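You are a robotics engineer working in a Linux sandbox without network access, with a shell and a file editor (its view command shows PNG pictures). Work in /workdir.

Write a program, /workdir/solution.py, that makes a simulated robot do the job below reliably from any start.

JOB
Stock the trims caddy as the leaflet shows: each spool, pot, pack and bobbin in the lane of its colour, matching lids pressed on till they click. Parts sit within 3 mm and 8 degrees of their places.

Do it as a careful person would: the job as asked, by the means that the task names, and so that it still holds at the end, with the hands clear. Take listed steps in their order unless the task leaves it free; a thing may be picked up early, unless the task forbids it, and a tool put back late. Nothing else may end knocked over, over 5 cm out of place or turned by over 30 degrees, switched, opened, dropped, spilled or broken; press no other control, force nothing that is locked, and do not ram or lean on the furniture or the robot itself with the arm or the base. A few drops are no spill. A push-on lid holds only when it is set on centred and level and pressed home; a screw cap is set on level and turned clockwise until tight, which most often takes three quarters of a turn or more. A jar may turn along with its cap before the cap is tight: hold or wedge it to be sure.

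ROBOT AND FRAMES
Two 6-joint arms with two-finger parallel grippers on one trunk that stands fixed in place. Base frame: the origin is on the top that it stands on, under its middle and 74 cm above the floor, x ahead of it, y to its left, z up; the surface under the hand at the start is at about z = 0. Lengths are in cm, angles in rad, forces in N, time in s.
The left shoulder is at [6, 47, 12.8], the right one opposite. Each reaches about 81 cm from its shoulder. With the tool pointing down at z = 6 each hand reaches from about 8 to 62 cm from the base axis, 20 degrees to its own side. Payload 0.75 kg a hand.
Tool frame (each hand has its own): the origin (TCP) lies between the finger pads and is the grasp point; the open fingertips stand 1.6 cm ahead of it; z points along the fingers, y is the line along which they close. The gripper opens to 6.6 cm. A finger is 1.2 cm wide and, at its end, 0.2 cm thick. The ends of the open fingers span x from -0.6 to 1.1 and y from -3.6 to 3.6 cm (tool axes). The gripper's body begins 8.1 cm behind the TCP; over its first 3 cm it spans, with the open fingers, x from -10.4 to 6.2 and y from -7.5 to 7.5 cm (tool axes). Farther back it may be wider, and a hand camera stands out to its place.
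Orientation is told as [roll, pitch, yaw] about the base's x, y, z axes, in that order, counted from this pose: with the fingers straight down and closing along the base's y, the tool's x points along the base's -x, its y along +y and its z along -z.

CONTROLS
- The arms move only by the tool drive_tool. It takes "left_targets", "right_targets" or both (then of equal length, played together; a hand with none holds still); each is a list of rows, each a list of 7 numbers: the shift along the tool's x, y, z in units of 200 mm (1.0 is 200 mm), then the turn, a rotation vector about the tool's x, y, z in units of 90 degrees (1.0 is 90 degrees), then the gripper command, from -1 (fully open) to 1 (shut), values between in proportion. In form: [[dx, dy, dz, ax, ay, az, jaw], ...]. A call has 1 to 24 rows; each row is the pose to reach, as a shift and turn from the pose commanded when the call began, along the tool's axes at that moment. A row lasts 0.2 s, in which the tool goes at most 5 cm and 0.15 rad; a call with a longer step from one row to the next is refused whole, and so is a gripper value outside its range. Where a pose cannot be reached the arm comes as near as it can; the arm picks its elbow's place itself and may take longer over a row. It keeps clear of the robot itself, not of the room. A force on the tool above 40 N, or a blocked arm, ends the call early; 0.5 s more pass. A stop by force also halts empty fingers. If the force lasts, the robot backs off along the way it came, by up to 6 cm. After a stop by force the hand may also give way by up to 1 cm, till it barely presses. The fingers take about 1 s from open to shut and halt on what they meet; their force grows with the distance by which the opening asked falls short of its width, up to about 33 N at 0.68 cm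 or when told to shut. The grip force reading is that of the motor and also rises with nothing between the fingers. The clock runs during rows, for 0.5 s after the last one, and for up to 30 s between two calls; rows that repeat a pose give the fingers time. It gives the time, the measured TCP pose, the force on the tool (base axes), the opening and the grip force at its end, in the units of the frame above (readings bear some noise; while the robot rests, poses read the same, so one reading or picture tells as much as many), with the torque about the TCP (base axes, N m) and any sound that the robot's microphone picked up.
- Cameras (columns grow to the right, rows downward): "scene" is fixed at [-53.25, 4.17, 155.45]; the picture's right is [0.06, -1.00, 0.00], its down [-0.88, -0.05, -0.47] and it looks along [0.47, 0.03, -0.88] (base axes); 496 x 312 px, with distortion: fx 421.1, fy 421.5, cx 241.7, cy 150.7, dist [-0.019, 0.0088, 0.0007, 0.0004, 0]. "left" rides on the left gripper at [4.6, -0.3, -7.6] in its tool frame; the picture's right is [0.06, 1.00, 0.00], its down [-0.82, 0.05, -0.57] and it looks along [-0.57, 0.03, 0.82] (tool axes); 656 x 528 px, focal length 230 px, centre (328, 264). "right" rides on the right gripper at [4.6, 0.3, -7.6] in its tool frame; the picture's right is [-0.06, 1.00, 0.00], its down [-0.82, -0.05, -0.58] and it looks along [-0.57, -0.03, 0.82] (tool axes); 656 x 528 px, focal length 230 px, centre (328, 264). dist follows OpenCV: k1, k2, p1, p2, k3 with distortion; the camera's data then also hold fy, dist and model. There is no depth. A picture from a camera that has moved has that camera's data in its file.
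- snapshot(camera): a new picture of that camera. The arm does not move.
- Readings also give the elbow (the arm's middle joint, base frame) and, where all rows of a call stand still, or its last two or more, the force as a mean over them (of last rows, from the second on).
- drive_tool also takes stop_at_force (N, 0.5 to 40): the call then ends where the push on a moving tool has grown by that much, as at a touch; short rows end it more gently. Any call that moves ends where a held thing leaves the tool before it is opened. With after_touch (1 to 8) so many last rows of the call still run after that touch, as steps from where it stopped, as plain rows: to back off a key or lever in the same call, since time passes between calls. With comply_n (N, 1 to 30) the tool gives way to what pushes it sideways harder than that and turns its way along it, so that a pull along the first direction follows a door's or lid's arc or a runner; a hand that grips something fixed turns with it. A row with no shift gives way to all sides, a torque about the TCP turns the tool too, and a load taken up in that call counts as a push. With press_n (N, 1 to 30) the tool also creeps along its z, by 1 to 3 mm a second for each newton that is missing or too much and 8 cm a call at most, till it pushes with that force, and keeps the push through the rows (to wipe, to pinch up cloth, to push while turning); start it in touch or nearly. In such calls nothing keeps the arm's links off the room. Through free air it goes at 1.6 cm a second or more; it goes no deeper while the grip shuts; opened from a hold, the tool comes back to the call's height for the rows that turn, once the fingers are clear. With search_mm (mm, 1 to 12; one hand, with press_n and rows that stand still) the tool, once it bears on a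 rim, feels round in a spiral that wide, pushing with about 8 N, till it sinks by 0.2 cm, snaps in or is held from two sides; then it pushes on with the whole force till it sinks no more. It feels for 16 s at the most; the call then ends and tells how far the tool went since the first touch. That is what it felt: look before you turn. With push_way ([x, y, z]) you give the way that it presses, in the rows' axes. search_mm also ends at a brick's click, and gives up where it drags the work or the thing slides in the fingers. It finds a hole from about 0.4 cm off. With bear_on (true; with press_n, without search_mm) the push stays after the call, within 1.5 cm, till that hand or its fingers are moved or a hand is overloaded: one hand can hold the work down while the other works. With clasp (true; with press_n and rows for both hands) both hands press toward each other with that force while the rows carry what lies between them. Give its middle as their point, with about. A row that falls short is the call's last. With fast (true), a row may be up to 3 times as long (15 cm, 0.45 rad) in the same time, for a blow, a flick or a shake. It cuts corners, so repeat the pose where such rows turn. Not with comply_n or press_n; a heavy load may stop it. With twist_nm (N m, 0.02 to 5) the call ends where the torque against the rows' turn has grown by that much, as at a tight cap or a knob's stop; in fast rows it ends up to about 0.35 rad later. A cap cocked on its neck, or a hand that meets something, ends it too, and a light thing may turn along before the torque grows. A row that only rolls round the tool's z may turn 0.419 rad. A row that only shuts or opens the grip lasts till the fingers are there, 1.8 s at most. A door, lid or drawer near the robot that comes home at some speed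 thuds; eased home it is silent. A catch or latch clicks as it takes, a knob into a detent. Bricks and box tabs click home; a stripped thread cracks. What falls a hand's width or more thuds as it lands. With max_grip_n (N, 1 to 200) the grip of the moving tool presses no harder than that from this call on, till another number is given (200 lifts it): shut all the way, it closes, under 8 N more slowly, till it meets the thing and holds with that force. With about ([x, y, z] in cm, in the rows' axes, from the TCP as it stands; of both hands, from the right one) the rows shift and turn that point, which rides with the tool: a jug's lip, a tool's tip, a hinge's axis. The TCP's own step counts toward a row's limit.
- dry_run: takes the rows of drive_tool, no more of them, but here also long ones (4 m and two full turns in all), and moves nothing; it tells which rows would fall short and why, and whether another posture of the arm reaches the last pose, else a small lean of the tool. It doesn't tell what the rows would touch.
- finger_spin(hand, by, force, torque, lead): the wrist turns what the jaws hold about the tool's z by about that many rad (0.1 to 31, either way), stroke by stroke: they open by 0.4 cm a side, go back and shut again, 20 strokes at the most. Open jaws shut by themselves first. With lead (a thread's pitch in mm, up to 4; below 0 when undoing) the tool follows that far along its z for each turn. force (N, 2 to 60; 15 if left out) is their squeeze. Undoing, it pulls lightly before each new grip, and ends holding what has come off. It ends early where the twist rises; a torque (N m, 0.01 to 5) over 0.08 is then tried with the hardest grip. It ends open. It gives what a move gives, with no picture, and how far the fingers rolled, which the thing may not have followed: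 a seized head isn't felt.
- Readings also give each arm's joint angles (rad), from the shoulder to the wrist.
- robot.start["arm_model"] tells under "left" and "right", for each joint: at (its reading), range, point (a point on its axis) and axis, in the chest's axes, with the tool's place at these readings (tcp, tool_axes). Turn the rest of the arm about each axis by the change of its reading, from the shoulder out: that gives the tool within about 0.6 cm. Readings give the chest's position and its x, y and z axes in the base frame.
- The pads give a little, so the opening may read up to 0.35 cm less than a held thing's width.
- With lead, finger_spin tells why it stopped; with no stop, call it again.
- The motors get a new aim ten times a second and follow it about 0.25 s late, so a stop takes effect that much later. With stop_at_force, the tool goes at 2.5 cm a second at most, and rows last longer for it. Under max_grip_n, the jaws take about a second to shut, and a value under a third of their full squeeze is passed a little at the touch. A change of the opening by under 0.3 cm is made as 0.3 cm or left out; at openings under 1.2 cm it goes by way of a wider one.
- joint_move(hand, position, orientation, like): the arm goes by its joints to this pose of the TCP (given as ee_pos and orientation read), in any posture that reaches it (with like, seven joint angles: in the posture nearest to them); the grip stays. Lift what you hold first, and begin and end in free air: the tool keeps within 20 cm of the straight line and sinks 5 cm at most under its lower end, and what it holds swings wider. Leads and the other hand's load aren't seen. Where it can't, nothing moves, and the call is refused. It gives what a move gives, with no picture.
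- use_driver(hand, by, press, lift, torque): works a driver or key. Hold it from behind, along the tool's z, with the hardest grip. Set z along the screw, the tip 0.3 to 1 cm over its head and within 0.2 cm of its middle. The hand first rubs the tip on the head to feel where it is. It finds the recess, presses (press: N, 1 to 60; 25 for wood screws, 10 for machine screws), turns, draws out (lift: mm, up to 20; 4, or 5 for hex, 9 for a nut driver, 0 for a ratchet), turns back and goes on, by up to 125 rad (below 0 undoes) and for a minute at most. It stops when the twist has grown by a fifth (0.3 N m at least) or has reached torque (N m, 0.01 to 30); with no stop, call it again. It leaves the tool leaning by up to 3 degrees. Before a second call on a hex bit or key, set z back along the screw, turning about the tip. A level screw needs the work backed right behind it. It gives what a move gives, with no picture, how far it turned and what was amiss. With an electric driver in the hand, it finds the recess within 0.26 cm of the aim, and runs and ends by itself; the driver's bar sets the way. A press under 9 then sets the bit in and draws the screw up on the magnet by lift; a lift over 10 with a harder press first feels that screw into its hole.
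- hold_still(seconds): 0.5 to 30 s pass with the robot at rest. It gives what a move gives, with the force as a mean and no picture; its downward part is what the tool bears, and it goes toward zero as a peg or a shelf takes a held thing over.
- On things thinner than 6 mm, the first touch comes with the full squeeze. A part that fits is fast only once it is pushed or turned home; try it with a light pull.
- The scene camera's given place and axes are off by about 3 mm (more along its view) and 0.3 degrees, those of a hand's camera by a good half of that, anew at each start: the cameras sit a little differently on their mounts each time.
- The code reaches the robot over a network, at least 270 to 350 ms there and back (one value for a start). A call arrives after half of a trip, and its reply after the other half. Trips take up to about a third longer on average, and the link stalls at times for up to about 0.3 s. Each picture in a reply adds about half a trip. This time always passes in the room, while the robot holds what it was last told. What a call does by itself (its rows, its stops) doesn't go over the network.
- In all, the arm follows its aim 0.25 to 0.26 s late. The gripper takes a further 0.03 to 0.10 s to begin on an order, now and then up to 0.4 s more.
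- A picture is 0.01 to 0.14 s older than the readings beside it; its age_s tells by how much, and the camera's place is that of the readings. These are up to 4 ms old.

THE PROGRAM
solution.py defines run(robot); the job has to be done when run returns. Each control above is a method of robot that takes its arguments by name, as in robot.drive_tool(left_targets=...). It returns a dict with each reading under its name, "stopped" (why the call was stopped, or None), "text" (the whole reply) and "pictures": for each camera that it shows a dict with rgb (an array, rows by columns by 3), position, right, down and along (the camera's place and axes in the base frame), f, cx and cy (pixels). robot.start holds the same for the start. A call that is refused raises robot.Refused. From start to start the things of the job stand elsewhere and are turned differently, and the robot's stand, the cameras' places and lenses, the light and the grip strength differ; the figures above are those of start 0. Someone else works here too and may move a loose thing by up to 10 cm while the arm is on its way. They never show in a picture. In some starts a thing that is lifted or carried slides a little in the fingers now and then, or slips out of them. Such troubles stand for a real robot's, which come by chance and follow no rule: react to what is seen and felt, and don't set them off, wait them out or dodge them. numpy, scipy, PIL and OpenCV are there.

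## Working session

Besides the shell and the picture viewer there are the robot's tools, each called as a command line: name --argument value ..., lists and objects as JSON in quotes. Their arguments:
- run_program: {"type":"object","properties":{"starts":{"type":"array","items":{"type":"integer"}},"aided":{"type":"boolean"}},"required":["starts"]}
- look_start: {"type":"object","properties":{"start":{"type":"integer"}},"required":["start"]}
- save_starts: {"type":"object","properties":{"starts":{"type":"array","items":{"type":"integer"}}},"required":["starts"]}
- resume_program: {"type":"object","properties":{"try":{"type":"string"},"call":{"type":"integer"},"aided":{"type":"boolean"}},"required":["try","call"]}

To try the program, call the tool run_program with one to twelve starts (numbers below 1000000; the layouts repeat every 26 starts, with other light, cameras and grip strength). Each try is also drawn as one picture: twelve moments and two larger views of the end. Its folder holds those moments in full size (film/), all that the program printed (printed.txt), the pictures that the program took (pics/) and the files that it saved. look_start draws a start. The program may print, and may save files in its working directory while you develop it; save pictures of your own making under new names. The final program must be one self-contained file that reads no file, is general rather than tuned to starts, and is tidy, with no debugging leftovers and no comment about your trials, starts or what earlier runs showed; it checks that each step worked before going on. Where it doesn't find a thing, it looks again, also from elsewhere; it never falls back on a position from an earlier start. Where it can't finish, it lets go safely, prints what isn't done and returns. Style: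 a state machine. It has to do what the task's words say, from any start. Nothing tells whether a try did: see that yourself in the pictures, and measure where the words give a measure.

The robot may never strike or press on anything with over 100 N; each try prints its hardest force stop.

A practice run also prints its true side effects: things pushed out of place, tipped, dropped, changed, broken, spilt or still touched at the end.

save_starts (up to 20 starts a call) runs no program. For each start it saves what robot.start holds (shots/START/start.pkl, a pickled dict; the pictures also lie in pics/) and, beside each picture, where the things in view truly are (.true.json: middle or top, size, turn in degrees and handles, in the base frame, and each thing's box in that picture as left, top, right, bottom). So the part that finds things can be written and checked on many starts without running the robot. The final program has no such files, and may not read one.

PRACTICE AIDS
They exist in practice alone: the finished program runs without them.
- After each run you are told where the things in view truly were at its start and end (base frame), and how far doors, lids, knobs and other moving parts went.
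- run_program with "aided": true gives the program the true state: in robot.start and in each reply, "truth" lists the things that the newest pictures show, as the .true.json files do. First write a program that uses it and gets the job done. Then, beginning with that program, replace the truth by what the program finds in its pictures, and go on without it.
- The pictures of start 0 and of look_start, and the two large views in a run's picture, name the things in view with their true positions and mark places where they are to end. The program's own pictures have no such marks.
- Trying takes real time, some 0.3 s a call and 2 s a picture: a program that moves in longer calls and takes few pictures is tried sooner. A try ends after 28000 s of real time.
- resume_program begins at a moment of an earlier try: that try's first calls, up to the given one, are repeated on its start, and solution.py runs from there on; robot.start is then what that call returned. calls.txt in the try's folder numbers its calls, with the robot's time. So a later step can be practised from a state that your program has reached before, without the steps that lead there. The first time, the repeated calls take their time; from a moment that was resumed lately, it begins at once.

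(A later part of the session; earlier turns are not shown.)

```bash
cd /workdir && cat src/a_geometry.py src/b_view.py
```

```text
"""Stock the trims caddy in the leaflet's order: bobbins, pots, lids, packs, spools.

Lengths are in cm and angles in rad. A pose is a 4 x 4 matrix; most helpers also take stacks of them.
"""
import copy
from dataclasses import dataclass
from functools import cached_property
from itertools import product

import cv2
import numpy as np
from scipy.ndimage import binary_closing, binary_fill_holes, distance_transform_edt, gaussian_filter1d, label, map_coordinates
from scipy.optimize import least_squares
from scipy.spatial.transform import Rotation

cv2.setNumThreads(1)


# ---------------------------------------------------------------- geometry

UP = np.array([0.0, 0.0, 1.0])
DOWNWARD = np.diag([-1.0, 1.0, -1.0])


def unit(v):
    return v / (np.linalg.norm(v, axis=-1, keepdims=True) + 1e-12)


def turn(axis, angle):
    """Rotation matrices about the x (0), y (1) or z (2) axis."""
    i, j = (axis + 1) % 3, (axis + 2) % 3
    R = np.zeros(np.shape(angle) + (3, 3))
    R[..., axis, axis] = 1
    R[..., i, i] = R[..., j, j] = np.cos(angle)
    R[..., j, i] = np.sin(angle)
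    R[..., i, j] = -np.sin(angle)
    return R


def rotation(vector):
    vector = np.array(vector, float)
    return Rotation.from_rotvec(vector.reshape(-1, 3)).as_matrix().reshape(vector.shape + (3,))


def frame(R=np.eye(3), p=(0, 0, 0)):
    T = np.zeros(np.broadcast_shapes(np.shape(R)[:-2], np.shape(p)[:-1]) + (4, 4))
    T[..., :3, :3], T[..., :3, 3], T[..., 3, 3] = R, p, 1
    return T


def shift(x=0.0, y=0.0, z=0.0):
    return frame(p=(x, y, z))


def invert(T):
    Rt = np.swapaxes(T[..., :3, :3], -1, -2)
    return frame(Rt, -(Rt @ T[..., :3, 3:])[..., 0])


def carry(T, points):
    return points @ np.swapaxes(T[..., :3, :3], -1, -2) + T[..., None, :3, 3]


def nudge(step):
    """The pose made of a shift and a rotation vector."""
    step = np.asarray(step, float)
    return frame(rotation(step[..., 3:]), step[..., :3])


def step_between(A, B):
    """The shift and rotation vector that lead from A to B, in the axes of A."""
    D = invert(A) @ B
    spin = Rotation.from_matrix(D[..., :3, :3].reshape(-1, 3, 3)).as_rotvec()
    return np.concatenate([D[..., :3, 3], spin.reshape(D.shape[:-2] + (3,))], -1)


def covariance(pose, about, sigmas):
    """The covariance, in a pose's own axes, of independent shifts and turns along the axes of another frame."""
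    D = invert(pose) @ about
    R = D[:3, :3]
    J = np.block([[R, np.cross(D[:3, 3], R.T).T], [np.zeros((3, 3)), R]])
    return J @ np.diag(np.square(sigmas)) @ J.T


def distance(A, B):
    return np.linalg.norm(A[..., :3, 3] - B[..., :3, 3], axis=-1)


def heading(T):
    return np.arctan2(T[..., 1, 0], T[..., 0, 0])


def slant(T):
    """The angle between a pose's z axis and the vertical."""
    return np.arccos(np.clip(T[..., 2, 2], -1, 1))


def aim(yaw, lean=0.0, roll=0.0):
    """A tool orientation whose fingers lean from straight down toward the given heading."""
    return turn(2, yaw) @ turn(1, -np.asarray(lean)) @ DOWNWARD @ turn(2, roll)


def grid(*axes):
    return np.stack(np.meshgrid(*axes, indexing="ij"), -1).reshape(-1, len(axes))


def span(low, high, step):
    return np.linspace(low, high, int(np.ceil(abs(high - low) / step - 1e-9)) + 1)


def cells(low, high, step):
    bounds = span(low, high, step)
    return (bounds[1:] + bounds[:-1]) / 2


def ramp(values, low, high):
    return np.clip((values - low) / (high - low), 0, 1)


# ---------------------------------------------------------------- arm kinematics

SHOULDERS = {"left": np.array([6, 47, 12.8]), "right": np.array([6, -47, 12.8])}
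UPPER_ARM = np.array([5.955, 0, 30.0])
FOREARM, HAND = 30.0, 19.97
WRIST_TO_TOOL = np.array([[0, 0, 1.0], [0, 1, 0], [-1, 0, 0]])


def arm_chain(shoulder, q):
    """Elbow, wrist and tool pose for the six joint angles."""
    upper = turn(2, q[..., 0]) @ turn(1, q[..., 1])
    elbow = shoulder + upper @ UPPER_ARM
    fore = upper @ turn(1, q[..., 2] - np.pi / 2)
    wrist = elbow + FOREARM * fore[..., 0]
    hand = fore @ turn(0, q[..., 3]) @ turn(1, q[..., 4]) @ turn(0, q[..., 5])
    return elbow, wrist, frame(hand @ WRIST_TO_TOOL, wrist + HAND * hand[..., 0])


def arm_joints(shoulder, T):
    """Joint angles for a tool pose; NaN where it is out of reach."""
    wrist = T[..., :3, 3] - HAND * T[..., :3, 2] - shoulder
    radius, height = np.hypot(wrist[..., 0], wrist[..., 1]), wrist[..., 2]
    far, upper = np.hypot(radius, height), np.linalg.norm(UPPER_ARM)
    cosine = (upper ** 2 + far ** 2 - FOREARM ** 2) / (2 * upper * far)
    rise = np.arctan2(radius, height) - np.arccos(np.where(abs(cosine) <= 1, cosine, np.nan))
    waist = np.arctan2(wrist[..., 1], wrist[..., 0])
    lift = rise - np.arctan2(UPPER_ARM[0], UPPER_ARM[2])
    dip = np.arctan2(radius - upper * np.sin(rise), height - upper * np.cos(rise))
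    fore = turn(2, waist) @ turn(1, dip - np.pi / 2)
    M = np.swapaxes(fore, -1, -2) @ T[..., :3, :3] @ WRIST_TO_TOOL.T
    return np.stack([waist, lift, dip - lift, np.arctan2(M[..., 1, 0], -M[..., 2, 0]),
                     np.arccos(np.clip(M[..., 0, 0], -1, 1)), np.arctan2(M[..., 0, 1], M[..., 0, 2])], -1)


class Calibration:
    """How an arm's true tool pose differs from its readings: joint, base and tool offsets."""

    SPREAD = np.r_[0.012, 0.015, 0.02, 0.035, 0.04, 0.04, [0.5] * 3, [0.004] * 3, [0.25] * 3, [0.005] * 3]

    def __init__(self, side, offsets=np.zeros(18)):
        self.offsets = offsets
        self.base = shift(*SHOULDERS[side]) @ nudge(offsets[6:12])
        self.tip = nudge(offsets[12:])

    def pose(self, q):
        return self.base @ arm_chain(np.zeros(3), q + self.offsets[:6])[2] @ self.tip

    def joints(self, T):
        return arm_joints(np.zeros(3), invert(self.base) @ T @ invert(self.tip)) - self.offsets[:6]


# ---------------------------------------------------------------- pictures and edge fitting

GREY, BLACK, PINK, GREEN, WOOD, HIDDEN = range(6)
TABLE_LEVEL = 140.0
FINGER_TIP, FINGER_MIDDLE = 1.65, 0.29
# Points on a finger are given as x, distance outside the pad, z. The outline is what the hand camera sees.
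FINGER_OUTLINE = np.array([[-1.11, 0.25, -1.0], [-0.18, 0.0, 1.67], [0.77, 0.0, 1.67], [0.77, 0.3, 1.67],
                           [1.33, 1.41, -1.0]])
FINGER_HULLS = (np.vstack([FINGER_OUTLINE, [[1.75, 2.2, -3.0], [-2.15, 0.5, -4.0], [-2.4, 0.4, -5.5], [0, 0.2, -8.1]]]),
                np.array([[2.4, 0.9, -4.0], [2.4, 2.5, -4.0], [2.6, 2.6, -4.8], [2.8, 2.7, -7.0], [0, 0.2, -8.1],
                          [-2.15, 0.5, -4.0]]))


def on_finger(points, gap, sign):
    return (points + (0, gap / 2, 0)) * (1, sign, 1)


def table_colour(pictures):
    """The mean colour of the bright, nearly neutral surfaces, which are mostly the table."""
    pixels = np.vstack([cv2.blur(rgb[:200], (5, 5))[::6, ::6].reshape(-1, 3) for rgb in pictures]) + 1.0
    level = pixels.mean(1)
    chroma = -np.diff(np.log(pixels), axis=1)
    bright = level > np.percentile(level, 55)
    cast = np.median(chroma[bright], 0)
    for radius in (0.15, 0.1, 0.06, 0.06):
        tint = np.linalg.norm(chroma - cast, axis=1)
        near = tint <= max(radius, np.percentile(tint[bright], 10))
        cast = np.median(chroma[near & bright], 0)
    return np.median(pixels[near & (level > 0.5 * np.median(level[bright]))], 0)


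def classify(rgb):
    soft = cv2.GaussianBlur(rgb.astype(np.float32), (0, 0), 1.0)
    logs = np.log(soft + 10)
    red, yellow = logs[..., 0] - logs[..., 1], logs[..., 1] - logs[..., 2]
    level = soft.mean(2) / TABLE_LEVEL
    kinds = np.where(level < 0.52, BLACK, GREY).astype(np.uint8)
    kinds[(red < -0.085) & (level > 0.3)] = GREEN
    kinds[(red > 0.19) & (level > 0.17)] = PINK
    kinds[(yellow > 0.17) & (red > 0.08) & (yellow > 0.55 * red) & (level > 0.17)] = WOOD
    return kinds


def vividness(rgb):
    """High for the pink of the parts, lower for the mauve of the cloth, zero for grey."""
    return np.log(cv2.GaussianBlur(rgb.astype(np.float32), (0, 0), 1.2) + 10) @ np.float32([1, -0.1, -0.9])


class View:
    """A white-balanced picture from a hand camera, with the joint angles at which it was taken."""

    def __init__(self, arm, picture):
        self.arm, self.q, self.gap = arm, arm.q.copy(), arm.gap
        self.focal, self.centre = picture["f"], np.array([picture["cx"], picture["cy"]]) - 0.5
        self.rgb = np.clip(picture["rgb"] * (TABLE_LEVEL / arm.table_colour) + 0.5, 0, 255).astype(np.uint8)
        self.kinds = classify(self.rgb)
        self.size = np.array(self.kinds.shape[::-1])
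        self.clear = np.zeros(self.kinds.shape, np.uint8)
        self.clear[3:-35, 3:-3] = 1
        self.locate()

    def locate(self):
        self.tool = self.arm.calibration.pose(self.q)
        self.pose = self.tool @ self.arm.mount
        self.eye = self.pose[:3, 3]

    def moved(self, change):
        view = copy.copy(self)
        view.tool, view.pose = change @ self.tool, change @ self.pose
        view.eye = view.pose[:3, 3]
        return view

    @cached_property
    def edge_field(self):
        """The edges near each pixel: a complex number of their clarity and twice the angle of their normal."""
        soft = cv2.GaussianBlur(self.rgb.astype(np.float32), (0, 0), 0.8)
        slopes = (cv2.Sobel(soft, -1, 1, 0) + 1j * cv2.Sobel(soft, -1, 0, 1)) / 4
        field = (slopes ** 2).mean(2) / ((abs(slopes) ** 2).mean(2) + (3 + 0.06 * soft.mean(2)) ** 2)
        return cv2.GaussianBlur(field.real, (0, 0), 2.2) + 1j * cv2.GaussianBlur(field.imag, (0, 0), 2.2)

    def project(self, points):
        local = (points - self.eye) @ self.pose[:3, :3]
        depth = local[..., 2]
        return local[..., :2] / np.maximum(depth, 0.3)[..., None] * self.focal + self.centre, depth

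    def rays(self, pixels):
        local = np.concatenate([(pixels - self.centre) / self.focal, np.ones(pixels.shape[:-1] + (1,))], -1)
        return local @ self.pose[:3, :3].T

    def read(self, image, pixels, outside=0):
        at = np.rint(pixels).astype(int)
        inside = ((at >= 0) & (at < self.size)).all(-1)
        at = np.where(inside[..., None], at, 0)
        return np.where(inside, image[at[..., 1], at[..., 0]], outside)

    def blank(self, mask, points, margin=2):
        """Clear a mask where the convex body with these corner points shows."""
        pixels, depth = self.project(points)
        if (depth > 0.3).sum() > 2:
            hull = cv2.convexHull(np.rint(np.clip(pixels[depth > 0.3], -8000, 8000)).astype(np.int32))
            cv2.fillConvexPoly(mask, hull, 0)
            cv2.polylines(mask, [hull], True, 0, 2 * margin + 1)

    def mask(self, bodies=(), margin=3):
        """Where neither the fingers nor the given bodies hide the scene."""
        mask = self.clear.copy()
        for sign in (-1, 1):
            for hull in FINGER_HULLS:
                self.blank(mask, carry(self.tool, on_finger(hull, self.gap, sign)), margin)
        for body in bodies:
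            self.blank(mask, body.skin())
        return mask


@dataclass
class Fit:
    pose: np.ndarray
    information: np.ndarray
    support: float
    count: float


def edge_offsets(view, pixels, normals, reach, channel):
    """How far along each normal the likeliest edge lies, and how clear it is (0 to 1)."""
    steps = np.arange(-np.ceil(reach) - 2, np.ceil(reach) + 2.01, 0.5)
    spots = pixels[:, None] + steps[:, None] * normals[:, None]
    across = (normals[:, ::-1] * (1, -1))[:, None]
    lines = [cv2.remap(view.rgb, (spots + k * across).astype(np.float32), None, cv2.INTER_CUBIC,
                       borderMode=cv2.BORDER_REPLICATE).astype(np.float32) for k in (-1.5, 0, 1.5)]
    profile = sum(lines) / 3
    slope = 2 * gaussian_filter1d(profile, 1.2, axis=1, order=1)
    skew = gaussian_filter1d(lines[2] - lines[0], 1.2, axis=1) / 3
    strength = np.sqrt((slope ** 2).mean(2)) if channel is None else np.maximum(-slope @ np.float32(channel), 0)
    doubt = (2.0 + 0.03 * profile.mean(2)) ** 2 + 6 * (skew ** 2).mean(2) * (channel is None)
    clarity = (strength ** 2 / (strength ** 2 + doubt))[:, 1:-1]
    before, here, after = strength[:, :-2], strength[:, 1:-1], strength[:, 2:]
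    peak = (here > before) & (here >= after) & (abs(steps[1:-1]) <= reach)
    offsets = steps[1:-1] + 0.25 * (after - before) / np.maximum(2 * here - before - after, 1e-6)
    merit = np.where(peak, clarity * here ** 0.3 * np.exp(-(steps[1:-1] / reach) ** 2), 0)
    best = np.arange(len(pixels)), merit.argmax(1)
    return np.where(peak[best], offsets[best], 0), np.where(peak[best], clarity[best], 0)


def fit_outline(outline, views, masks, pose, spread, reaches, channel=None, slack=0.0, anchor=None):
    """Move a model until its edges lie on those in the views.

    outline(eye) gives edge points and tangents in the model's frame; seen from the eye, the model lies to
    the left of each tangent. spread is the uncertainty of the anchor pose, slack that of each view's place.
    """
    anchor = pose if anchor is None else anchor
    prior = np.diag(np.asarray(spread, float) ** -2) if np.ndim(spread) == 1 else np.linalg.inv(spread)
    drifts = np.zeros((len(views), 2))
    size = 6 + drifts.size
    for reach in reaches:
        rows, offsets, clarities, lengths = [np.zeros((0, size))], [[]], [[]], [[]]
        for index, (view, mask) in enumerate(zip(views, masks)):
            points, tangents = outline(carry(invert(pose), view.eye[None])[0])
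            to_camera = invert(view.pose) @ pose
            pixels, depth = view.project(carry(pose, points))
            scale = view.focal / np.maximum(depth, 0.3)
            pixels += drifts[index] * scale[:, None]
            seen = (depth > 1.5) & (view.read(mask, pixels) > 0)
            if not seen.any():
                continue
            points, pixels, scale = points[seen], pixels[seen], scale[seen, None]
            slopes = (pixels - view.centre) / view.focal
            along = tangents[seen] @ to_camera[:3, :3].T
            along = along[:, :2] - slopes * along[:, 2:]
            normals = unit(along)[:, ::-1] * (-1, 1)
            offset, clarity = edge_offsets(view, pixels, normals, reach, channel)
            clarity *= view.read(mask, pixels + offset[:, None] * normals)
            pull = np.c_[normals, -(normals * slopes).sum(1)] * scale @ to_camera[:3, :3]
            row = np.zeros((len(points), size))
            row[:, :3], row[:, 3:6] = pull, np.cross(points, pull)
            row[:, 6 + 2 * index:8 + 2 * index] = normals * scale
            length = np.minimum(1.25 * np.linalg.norm(along, axis=1), 1)
            rows.append(row), offsets.append(offset), clarities.append(clarity * length), lengths.append(length)
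        rows, offsets, clarities, lengths = map(np.concatenate, (rows, offsets, clarities, lengths))
        stiffness = np.eye(size) / max(slack, 1e-4) ** 2
        stiffness[:6, :6] = prior
        back = stiffness @ np.r_[step_between(pose, anchor), -drifts.ravel()]
        step = np.zeros(size)
        for width in (0.6 * reach, 0.35 * reach, 0.25 * reach):
            weights = clarities / (1 + ((offsets - rows @ step) / max(width, 0.45)) ** 2) ** 2
            normal = rows.T @ (rows * weights[:, None]) / max(1.0, 0.3 * reach) ** 2
            step = np.linalg.solve(normal + stiffness, rows.T @ (weights * offsets) / max(1.0, 0.3 * reach) ** 2 + back)
        pose = pose @ nudge(step[:6])
        drifts += step[6:].reshape(-1, 2)
    hits = clarities * np.exp(-((offsets - rows @ step) / 1.0) ** 2)
    return Fit(pose, normal[:6, :6], hits.sum() / max(lengths.sum(), 1), lengths.sum())


def segment(start, end, step, trim=0.0):
    """Edge points and tangents along a straight line."""
    start, end = np.asarray(start, float), np.asarray(end, float)
    length = np.linalg.norm(end - start)
    tangent = (end - start) / length
    places = span(trim, length - trim, step)[:, None]
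    return np.c_[start + places * tangent, np.tile(tangent, (len(places), 1))]


def rectangle(x, y, z, half_x, half_y, step):
    corners = np.array([[1, -1, 0], [1, 1, 0], [-1, 1, 0], [-1, -1, 0]]) * (half_x, half_y, 0) + (x, y, z)
    return np.vstack([segment(corners[k - 1], corners[k], step, 0.25) for k in range(4)])


def circle(x, y, z, radius, count):
    angles = (np.arange(count) + 0.5) * 2 * np.pi / count
    cos, sin, one = np.cos(angles), np.sin(angles), np.ones(count)
    return np.c_[x + radius * cos, y + radius * sin, z * one, -sin, cos, 0 * one]


def reverse(edges):
    return edges * (1, 1, 1, -1, -1, -1)


def box_corners(low, high):
    return grid(*zip(low, high)).astype(float)


def fit_mount(views):
    """The camera's true place on the hand, from where the finger ends show in views with one opening."""
    view = copy.copy(views[0])
    view.rgb = np.mean([other.rgb for other in views], 0).astype(np.uint8)
    edges = []
    for sign in (-1, 1):
        corners = on_finger(FINGER_OUTLINE, view.gap, sign)
        lines = np.vstack([segment(corners[k], corners[k + 1], 0.1, 0.15) for k in (0, 1, 3)])
        edges.append(lines if sign < 0 else reverse(lines))
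    edges = np.vstack(edges)
    fit = fit_outline(lambda eye: (edges[:, :3], edges[:, 3:]), [view], [view.clear], view.tool,
                      [0.2, 0.15, 0.2, 0.002, 0.002, 0.002], (14, 10, 7, 5, 3, 2, 2), (-0.33, -0.33, -0.33))
    return invert(fit.pose) @ view.pose if fit.support > 0.4 else view.arm.mount


def climb(score, poses, spread, rounds=10, crowd=120):
    """Improve poses by scoring ever narrower random crowds around the best ones. The spread is in the base's axes."""
    random = np.random.default_rng(0)
    poses = poses.reshape(-1, 4, 4)
    for k in range(rounds):
        steps = random.standard_normal((crowd, 6)) * spread * 0.1 ** (k / rounds)
        parents = poses[np.arange(crowd) % len(poses)]
        fresh = frame(rotation(steps[:, 3:]) @ parents[:, :3, :3], parents[:, :3, 3] + steps[:, :3])
        fresh[-1] = poses[0] @ nudge(step_between(poses[0], poses).mean(0)) if k else poses[0]
        poses = np.concatenate([poses, fresh])
        poses = poses[np.argsort(-score(poses))[:6]]
    return poses[0]
```

```bash
cd /workdir && cat src/c_landmarks.py src/d_shapes.py
```

```text
# ---------------------------------------------------------------- the caddy and the boards

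COLOURS = ("black", "pink", "white")
LANES = {"black": -8.2, "pink": 0.0, "white": 8.2}
COLOUR_KINDS = {"black": BLACK, "pink": PINK, "white": GREY}
CADDY_HALF, CADDY_TOP, LANE_HALF = np.array([12.5, 10.5]), 1.8, np.array([3.41, 10.1])
PIN_Y, PIN_HEIGHT, PIN_RADIUS = -8.4, 1.6, 0.26
PEG_Y, PEG_HEIGHT, PEG_RADIUS = 7.5, 4.0, 0.35
RING_Y, RING_HEIGHT, RING_INNER, RING_OUTER = 0.8, 1.04, 2.04, 2.455
SLOT_Y, SLOT_HEIGHT, SLOT_INNER, SLOT_OUTER = -4.6, 1.32, np.array([2.665, 0.865]), np.array([3.095, 1.29])
BOARD_HALF, BOARD_TOP = np.array([13.5, 11.0]), 0.8


class Landmark:
    """A flat thing of known look that lies level on the table. Its frame is at the middle of its top."""

    height = channel = turns = edges = swatches = None

    def __init__(self):
        self.pose = None

    def outline(self, eye):
        return self.edges[:, :3], self.edges[:, 3:]

    def lay(self, x, y, yaw):
        return frame(turn(2, yaw), np.stack(np.broadcast_arrays(x, y, self.height), -1))

    def likeness(self, views, masks, poses, thinning=1):
        """How well the colours in the views suit each pose."""
        points, kinds, weights = (values[::thinning] for values in self.swatches)
        stakes = 0.4 * np.maximum(weights, 0) * (kinds != WOOD)
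        total = np.zeros(len(poses))
        for view, mask in zip(views, masks):
            visible = np.where(mask > 0, view.kinds, HIDDEN)
            for k in range(0, len(poses), 1000):
                seen = view.read(visible, view.project(carry(poses[k:k + 1000], points))[0], HIDDEN)
                total[k:k + 1000] += (seen == kinds) @ weights - (seen != HIDDEN) @ stakes
        return total

    def search(self, views, masks, xs, ys):
        """The level pose within the given ranges that suits the views best."""
        poses = self.lay(*grid(span(*xs, 2.0), span(*ys, 2.0), np.arange(0, self.turns, 0.26)).T)
        best = poses[np.argsort(-self.likeness(views, masks, poses, 7))[:12]]
        return climb(lambda T: self.likeness(views, masks, T), best, np.array([1.5, 1.5, 0, 0, 0, 0.15]), 7, 60)

    def sight(self, view, mask, pose, doubt):
        """Fit it in one view, from a pose that may be off by about doubt cm."""
        spread = doubt * np.array([1, 1, 0.6, 0.03, 0.03, 0.04])
        start = pose
        if doubt > 0.3:
            def score(poses):
                return self.likeness([view], [mask], poses) - 2 * ((step_between(pose, poses) / spread) ** 2).sum(1)
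            start = climb(score, pose, spread, 12, 80)
        return fit_outline(self.outline, [view], [mask], start, spread, (6, 4, 3, 2, 2), self.channel, anchor=pose)


class Board(Landmark):
    height, channel, turns = BOARD_TOP, (-1.7, 1.7, 0.0), np.pi
    edges = rectangle(0, 0, 0, *BOARD_HALF, 0.5)

    def __init__(self):
        super().__init__()
        inside = np.vstack([rectangle(0, 0, 0, *(BOARD_HALF - inset), 1.3)[:, :3] for inset in (0.2, 0.8, 2.0, 5.0)])
        outside = np.vstack([rectangle(0, 0, 0, *(BOARD_HALF + out), 1.3)[:, :3] for out in (0.2, 0.8, 2.0)])
        self.swatches = (np.vstack([inside, outside]), np.full(len(inside) + len(outside), GREEN),
                         np.r_[np.ones(len(inside)), np.full(len(outside), -0.8)])


class Caddy(Landmark):
    height, channel, turns = CADDY_TOP, (0.15, 1.1, -1.25), 2 * np.pi

    def __init__(self):
        super().__init__()
        edges = [rectangle(0, 0, -0.12, *(CADDY_HALF - 0.03), 0.5)]
        wood = [rectangle(0, 0, 0, *(CADDY_HALF - 0.2), 1.2)]
        patches = []
        for colour, x in LANES.items():
            edges += [reverse(rectangle(x, 0, 0, *LANE_HALF, 0.5)),
                      circle(x, RING_Y, RING_HEIGHT, RING_OUTER, 36),
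                      reverse(circle(x, RING_Y, RING_HEIGHT, RING_INNER, 36)),
                      rectangle(x, SLOT_Y, SLOT_HEIGHT, *SLOT_OUTER, 0.5),
                      reverse(rectangle(x, SLOT_Y, SLOT_HEIGHT, *SLOT_INNER, 0.5))]
            wood += [circle(x, RING_Y, RING_HEIGHT, (RING_INNER + RING_OUTER) / 2, 20),
                     rectangle(x, SLOT_Y, SLOT_HEIGHT, *(SLOT_INNER + SLOT_OUTER) / 2, 0.9),
                     rectangle(x, 0, 0, LANE_HALF[0] + 0.35, LANE_HALF[1] + 0.15, 1.2)]
            lane = grid(x + span(-3.1, 3.1, 1.3), np.r_[span(-9.8, -7, 1.4), -2.5, span(4, 9.8, 1.5)], [0])
            patches.append((lane, COLOUR_KINDS[colour], 0.4 if colour == "white" else 1.0))
            if colour != "white":
                patches.append((grid(x + span(-3, 3, 1.2), [-14, -12, 12, 14], [0]), COLOUR_KINDS[colour], -1.0))
        patches += [(np.vstack(wood)[:, :3], WOOD, 1.5),
                    (rectangle(0, 0, -1, *(CADDY_HALF + 1.2), 1.5)[:, :3], WOOD, -1.0)]
        self.edges = np.vstack(edges)
        self.swatches = (np.vstack([points for points, _, _ in patches]),
                         np.concatenate([np.full(len(points), kind) for points, kind, _ in patches]),
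                         np.concatenate([np.full(len(points), weight) for points, _, weight in patches]))

    def off_paint(self, view, colour):
        """Where a view shows other things than the paint of a lane, such as the wooden tops of its ring and slot."""
        def outside(edges, margin):
            mask = np.ones_like(view.clear)
            view.blank(mask, carry(self.pose @ shift(LANES[colour]), edges[:, :3]), margin)
            return mask > 0

        rings = [circle(0, RING_Y, RING_HEIGHT, radius, 24) for radius in (RING_OUTER, RING_INNER)]
        slots = [rectangle(0, SLOT_Y, SLOT_HEIGHT, *half, 3) for half in (SLOT_OUTER, SLOT_INNER)]
        tops = [~outside(outer, 0) & outside(inner, 0) for outer, inner in (rings, slots)]
        return outside(np.c_[box_corners(-LANE_HALF, LANE_HALF), np.zeros(4)], 2) | tops[0] | tops[1]

    def outline(self, eye):
        """Its edges between wood and paint, less those behind the walls of the rings and slots."""
        points = self.edges[:, :3]
        rise = (eye - points) / np.maximum(eye[2] - points[:, 2:], 0.1)
        hidden = np.zeros(len(points), bool)
        for z in (0.4, 0.8, RING_HEIGHT, SLOT_HEIGHT):
            x, y = (points + rise * (z - points[:, 2:]))[:, :2].T
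            x = abs(x - np.clip(np.rint(x / LANES["white"]), -1, 1) * LANES["white"])
            wall = (x < SLOT_OUTER[0] + 0.15) & (abs(y - SLOT_Y) < SLOT_OUTER[1] + 0.15)
            wall |= (np.hypot(x, y - RING_Y) < RING_OUTER + 0.15) & (z <= RING_HEIGHT)
            hidden |= wall & (points[:, 2] < z - 0.1)
        return points[~hidden], self.edges[~hidden, 3:]


class Leaflet(Landmark):
    """The white sheet that leans at the back. Its frame is at the middle of its foot, with x pointing behind it."""

    height, lean = 0.0, 0.47

    def likeness(self, views, masks, poses, thinning=1):
        """How much lighter the views are just inside its border than just outside."""
        foot, side = span(-20, 20, 1.5), span(1, 16, 1.5)
        inside = np.vstack([grid([0], foot, [0.4]), grid([0], [-20.6, 20.6], side)]) @ turn(1, self.lean).T
        outside = np.vstack([grid([-0.8], foot, [0]), grid([0], [-21.8, 21.8], side) @ turn(1, self.lean).T])
        total = np.zeros(len(poses))
        for view, mask in zip(views, masks):
            level = np.where((mask > 0) & (view.kinds == GREY), cv2.blur(view.rgb[..., 1], (3, 3)), np.nan)
            paper, around = (view.read(level, view.project(carry(poses, points[::thinning]))[0], np.nan)
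                             for points in (inside, outside))
            total += np.nansum(np.clip(paper / around - 1.05, -0.1, 0.2), 1)
        return total

    def search(self, views, masks, xs, ys):
        poses = self.lay(*grid(span(*xs, 0.7), span(*ys, 2.0), span(-0.15, 0.15, 0.05)).T)
        best = poses[np.argsort(-self.likeness(views, masks, poses, 2))[:12]]
        return climb(lambda T: self.likeness(views, masks, T), best, np.array([0.7, 2, 0, 0, 0, 0.03]), 8, 80)


@dataclass
class Sighting:
    arm: object
    q: np.ndarray
    landmark: Landmark
    relative: np.ndarray
    weight: np.ndarray

    @classmethod
    def of(cls, view, landmark, fit):
        seen = np.linalg.inv(fit.information / 2 + 1e-3 * np.eye(6))
        spread = seen + np.diag(np.array([0.05, 0.05, 0.05, 0.002, 0.002, 0.002]) ** 2)
        return cls(view.arm, view.q, landmark, invert(view.pose) @ fit.pose, np.linalg.cholesky(np.linalg.inv(spread)))


def calibrate(sightings):
    """Find the arms' offsets and the landmarks' poses that explain all sightings best."""
    arms = list({s.arm: None for s in sightings})
    landmarks = list({s.landmark: None for s in sightings})
    groups = [[s for s in sightings if s.arm is arm] for arm in arms]

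    def unpack(x):
        offsets = x[:18 * len(arms)].reshape(-1, 18) * Calibration.SPREAD
        places = x[18 * len(arms):].reshape(-1, 3)
        return ([Calibration(arm.side, values) for arm, values in zip(arms, offsets)],
                {mark: mark.lay(*place) for mark, place in zip(landmarks, places)})

    def residuals(x):
        calibrations, poses = unpack(x)
        errors = [x[:18 * len(arms)]]
        for arm, calibration, group in zip(arms, calibrations, groups):
            cameras = calibration.pose(np.array([s.q for s in group])) @ arm.mount
            steps = step_between(cameras @ np.array([s.relative for s in group]),
                                 np.array([poses[s.landmark] for s in group]))
            scaled = np.einsum("ni,nij->nj", steps, np.array([s.weight for s in group]))
            errors.append((scaled / (1 + (scaled ** 2).sum(1, keepdims=True) / 12) ** 0.35).ravel())
        return np.concatenate(errors)

    start = np.concatenate([arm.calibration.offsets / Calibration.SPREAD for arm in arms]
                           + [[*mark.pose[:2, 3], heading(mark.pose)] for mark in landmarks])
    calibrations, poses = unpack(least_squares(residuals, start, max_nfev=25, ftol=1e-4).x)
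    for arm, calibration in zip(arms, calibrations):
        arm.calibration = calibration
    for mark, pose in poses.items():
        mark.pose = pose


# ---------------------------------------------------------------- the shapes of things

class Block:
    """A box, centred on its frame."""

    def __init__(self, *half):
        self.half = np.array(half, float)
        self.corners = box_corners(-self.half, self.half)
        pairs = [(a, b) for a in self.corners for b in self.corners if (a < b).sum() == 1 and (a <= b).all()]
        self.skin = np.vstack([segment(a, b, max(0.5, self.half.max() / 6))[:, :3] for a, b in pairs])
        self.edges = np.vstack([segment(a, b, max(0.17, self.half.max() / 20), 0.15 * self.half.min())
                                for a, b in pairs])

    @cached_property
    def facets(self):
        """Small patches that tile its surface: middle, normal and area of each."""
        patches = []
        for axis, sign in product(range(3), (-1, 1)):
            cuts = [cells(-half, half, 0.55) for half in self.half]
            cuts[axis] = [sign * self.half[axis]]
            points = grid(*cuts)
            area = 4 * self.half.prod() / self.half[axis] / len(points)
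            patches.append(np.c_[points, np.tile([*sign * np.eye(3)[axis], area], (len(points), 1))])
        return np.vstack(patches)

    def distance(self, points):
        beyond = abs(points) - self.half
        return np.linalg.norm(np.maximum(beyond, 0), axis=-1) + np.minimum(beyond.max(-1), 0)

    def outline(self, eye):
        """Its silhouette, and the creases between faces that both show well."""
        points = self.edges[:, :3]
        facing = (abs(points) > self.half - 1e-6) * np.sign(points) * unit(eye - points)
        shown = ((facing > 0).sum(1) == 1) | ((facing > 0.06).sum(1) == 2)
        return points[shown], self.edges[shown, 3:]


class Round:
    """A stack of cylinders (radius, bottom, top) about its frame's z axis, with the rims (radius, z) that show."""

    def __init__(self, sections, rims=()):
        self.sections = np.array(sections, float)
        radius, height = self.sections[:, 0].max(), self.sections[:, 2].max()
        self.half = np.array([radius, radius, height])
        self.corners = np.vstack([circle(0, 0, z, radius, 16)[:, :3] for z in (-height, height)])
        self.skin = np.vstack([circle(0, 0, z, radius, 20)[:, :3] for z in span(-height, height, 0.7)])
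        self.edges = np.vstack([np.zeros((0, 6))] + [circle(0, 0, z, r, int(16 + 22 * r)) for r, z in rims])

    @cached_property
    def facets(self):
        radius, _, height = self.half
        area = np.pi * radius * (2 * radius + 4 * height) / 190
        ends, sides = round(np.pi * radius ** 2 / area), round(4 * np.pi * radius * height / area)
        order = np.arange(ends + sides) + 0.5
        spokes = turn(2, order * np.pi * (3 - 5 ** 0.5))[:, :, 0]
        disc = spokes[:ends] * radius * np.sqrt(order[:ends, None] / ends)
        wall = spokes[:sides] * radius + UP * height * (2 * order[:sides, None] / sides - 1)
        points = np.vstack([disc + height * UP, disc - height * UP, wall])
        normals = np.vstack([np.tile(UP, (ends, 1)), np.tile(-UP, (ends, 1)), spokes[:sides]])
        return np.c_[points, normals, np.full(len(points), area)]

    def distance(self, points):
        out, up = np.hypot(points[..., 0], points[..., 1]) - self.half[0], abs(points[..., 2]) - self.half[2]
        return np.hypot(np.maximum(out, 0), np.maximum(up, 0)) + np.minimum(np.maximum(out, up), 0)

    def outline(self, eye):
        edges, away = [self.edges], np.hypot(*eye[:2])
        for radius, bottom, top in self.sections:
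            if top - bottom > 0.7 and away > radius:
                for angle in np.arctan2(eye[1], eye[0]) + np.arccos(radius / away) * np.array([-1, 1]):
                    x, y = radius * np.cos(angle), radius * np.sin(angle)
                    edges.append(segment((x, y, bottom), (x, y, top), 0.22, 0.2))
        edges = np.vstack(edges)
        points, rays = edges[:, :3], eye - edges[:, :3]
        nearest = -(points * rays)[:, :2].sum(1) / ((rays[:, :2] ** 2).sum(1) + 1e-9)
        climb_rate = np.where(abs(rays[:, 2]) < 1e-6, 1e-6, rays[:, 2])
        hidden = np.zeros(len(edges), bool)
        for radius, bottom, top in self.sections:
            enter, leave = np.sort([(z - points[:, 2]) / climb_rate for z in (bottom + 0.003, top - 0.003)], 0)
            closest = points + rays * np.clip(nearest, np.maximum(enter, 0), leave)[:, None]
            hidden |= (leave > 0) & (np.hypot(closest[:, 0], closest[:, 1]) < radius - 0.003)
        return points[~hidden], edges[~hidden, 3:]


class Cap(Round):
    """A round thing that is hollow from below, up to a ceiling whose rim (radius, z) shows through the opening."""

    def __init__(self, sections, rims, ceiling):
        super().__init__(sections, rims + [(ceiling[0], sections[0][1])])
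        self.bore, self.ceiling = ceiling[0], circle(0, 0, ceiling[1], ceiling[0], 56)

    def outline(self, eye):
        points, tangents = super().outline(eye)
        if eye[2] > -self.half[2] - 0.1:
            return points, tangents
        rays = eye - self.ceiling[:, :3]
        exits = self.ceiling[:, :3] - rays * (self.half[2] + self.ceiling[:, 2:3]) / rays[:, 2:]
        shown = self.ceiling[np.hypot(exits[:, 0], exits[:, 1]) < self.bore]
        return np.vstack([points, shown[:, :3]]), np.vstack([tangents, shown[:, 3:]])


def rod(radius, length):
    return Round([(radius, -length / 2, length / 2)])


SHAPES = {
    "bobbin": Round([(1.325, -0.5, 0.5)], [(1.325, 0.5), (1.325, -0.45), (0.32, 0.5), (0.32, -0.5)]),
    "pot": Round([(1.99, -1.65, 1.0), (1.79, 1.0, 1.65)],
                 [(1.99, -1.62), (1.99, 1.0), (1.79, 1.01), (1.79, 1.65), (1.565, 1.65)]),
    "lid": Cap([(2.048, -0.52, 0.37), (1.96, 0.37, 0.52)], [(2.048, -0.52), (2.048, 0.37), (1.96, 0.52)], (1.81, 0.2)),
    "pack": Block(2.58, 0.785, 2.09),
    "spool": Round([(1.775, -2.9, -2.75), (1.705, -2.75, 2.75), (1.775, 2.75, 2.9)],
                   [(1.775, 2.9), (1.775, -2.82), (0.4, 2.9), (0.4, -2.9)]),
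}


@dataclass(eq=False)
class Body:
    shape: object
    pose: np.ndarray

    def distance(self, points):
        return self.shape.distance((points - self.pose[:3, 3]) @ self.pose[:3, :3])

    def skin(self):
        return carry(self.pose, self.shape.skin)


def standing(shape, base):
    return Body(shape, base @ shift(z=shape.half[2]))


def link(start, end, radius):
    along = unit(end - start)
    across = unit(np.cross(along, (0.1, 1, 0.01)))
    axes = np.c_[across, np.cross(along, across), along]
    return Body(rod(radius, np.linalg.norm(end - start) + radius), frame(axes, (start + end) / 2))
```

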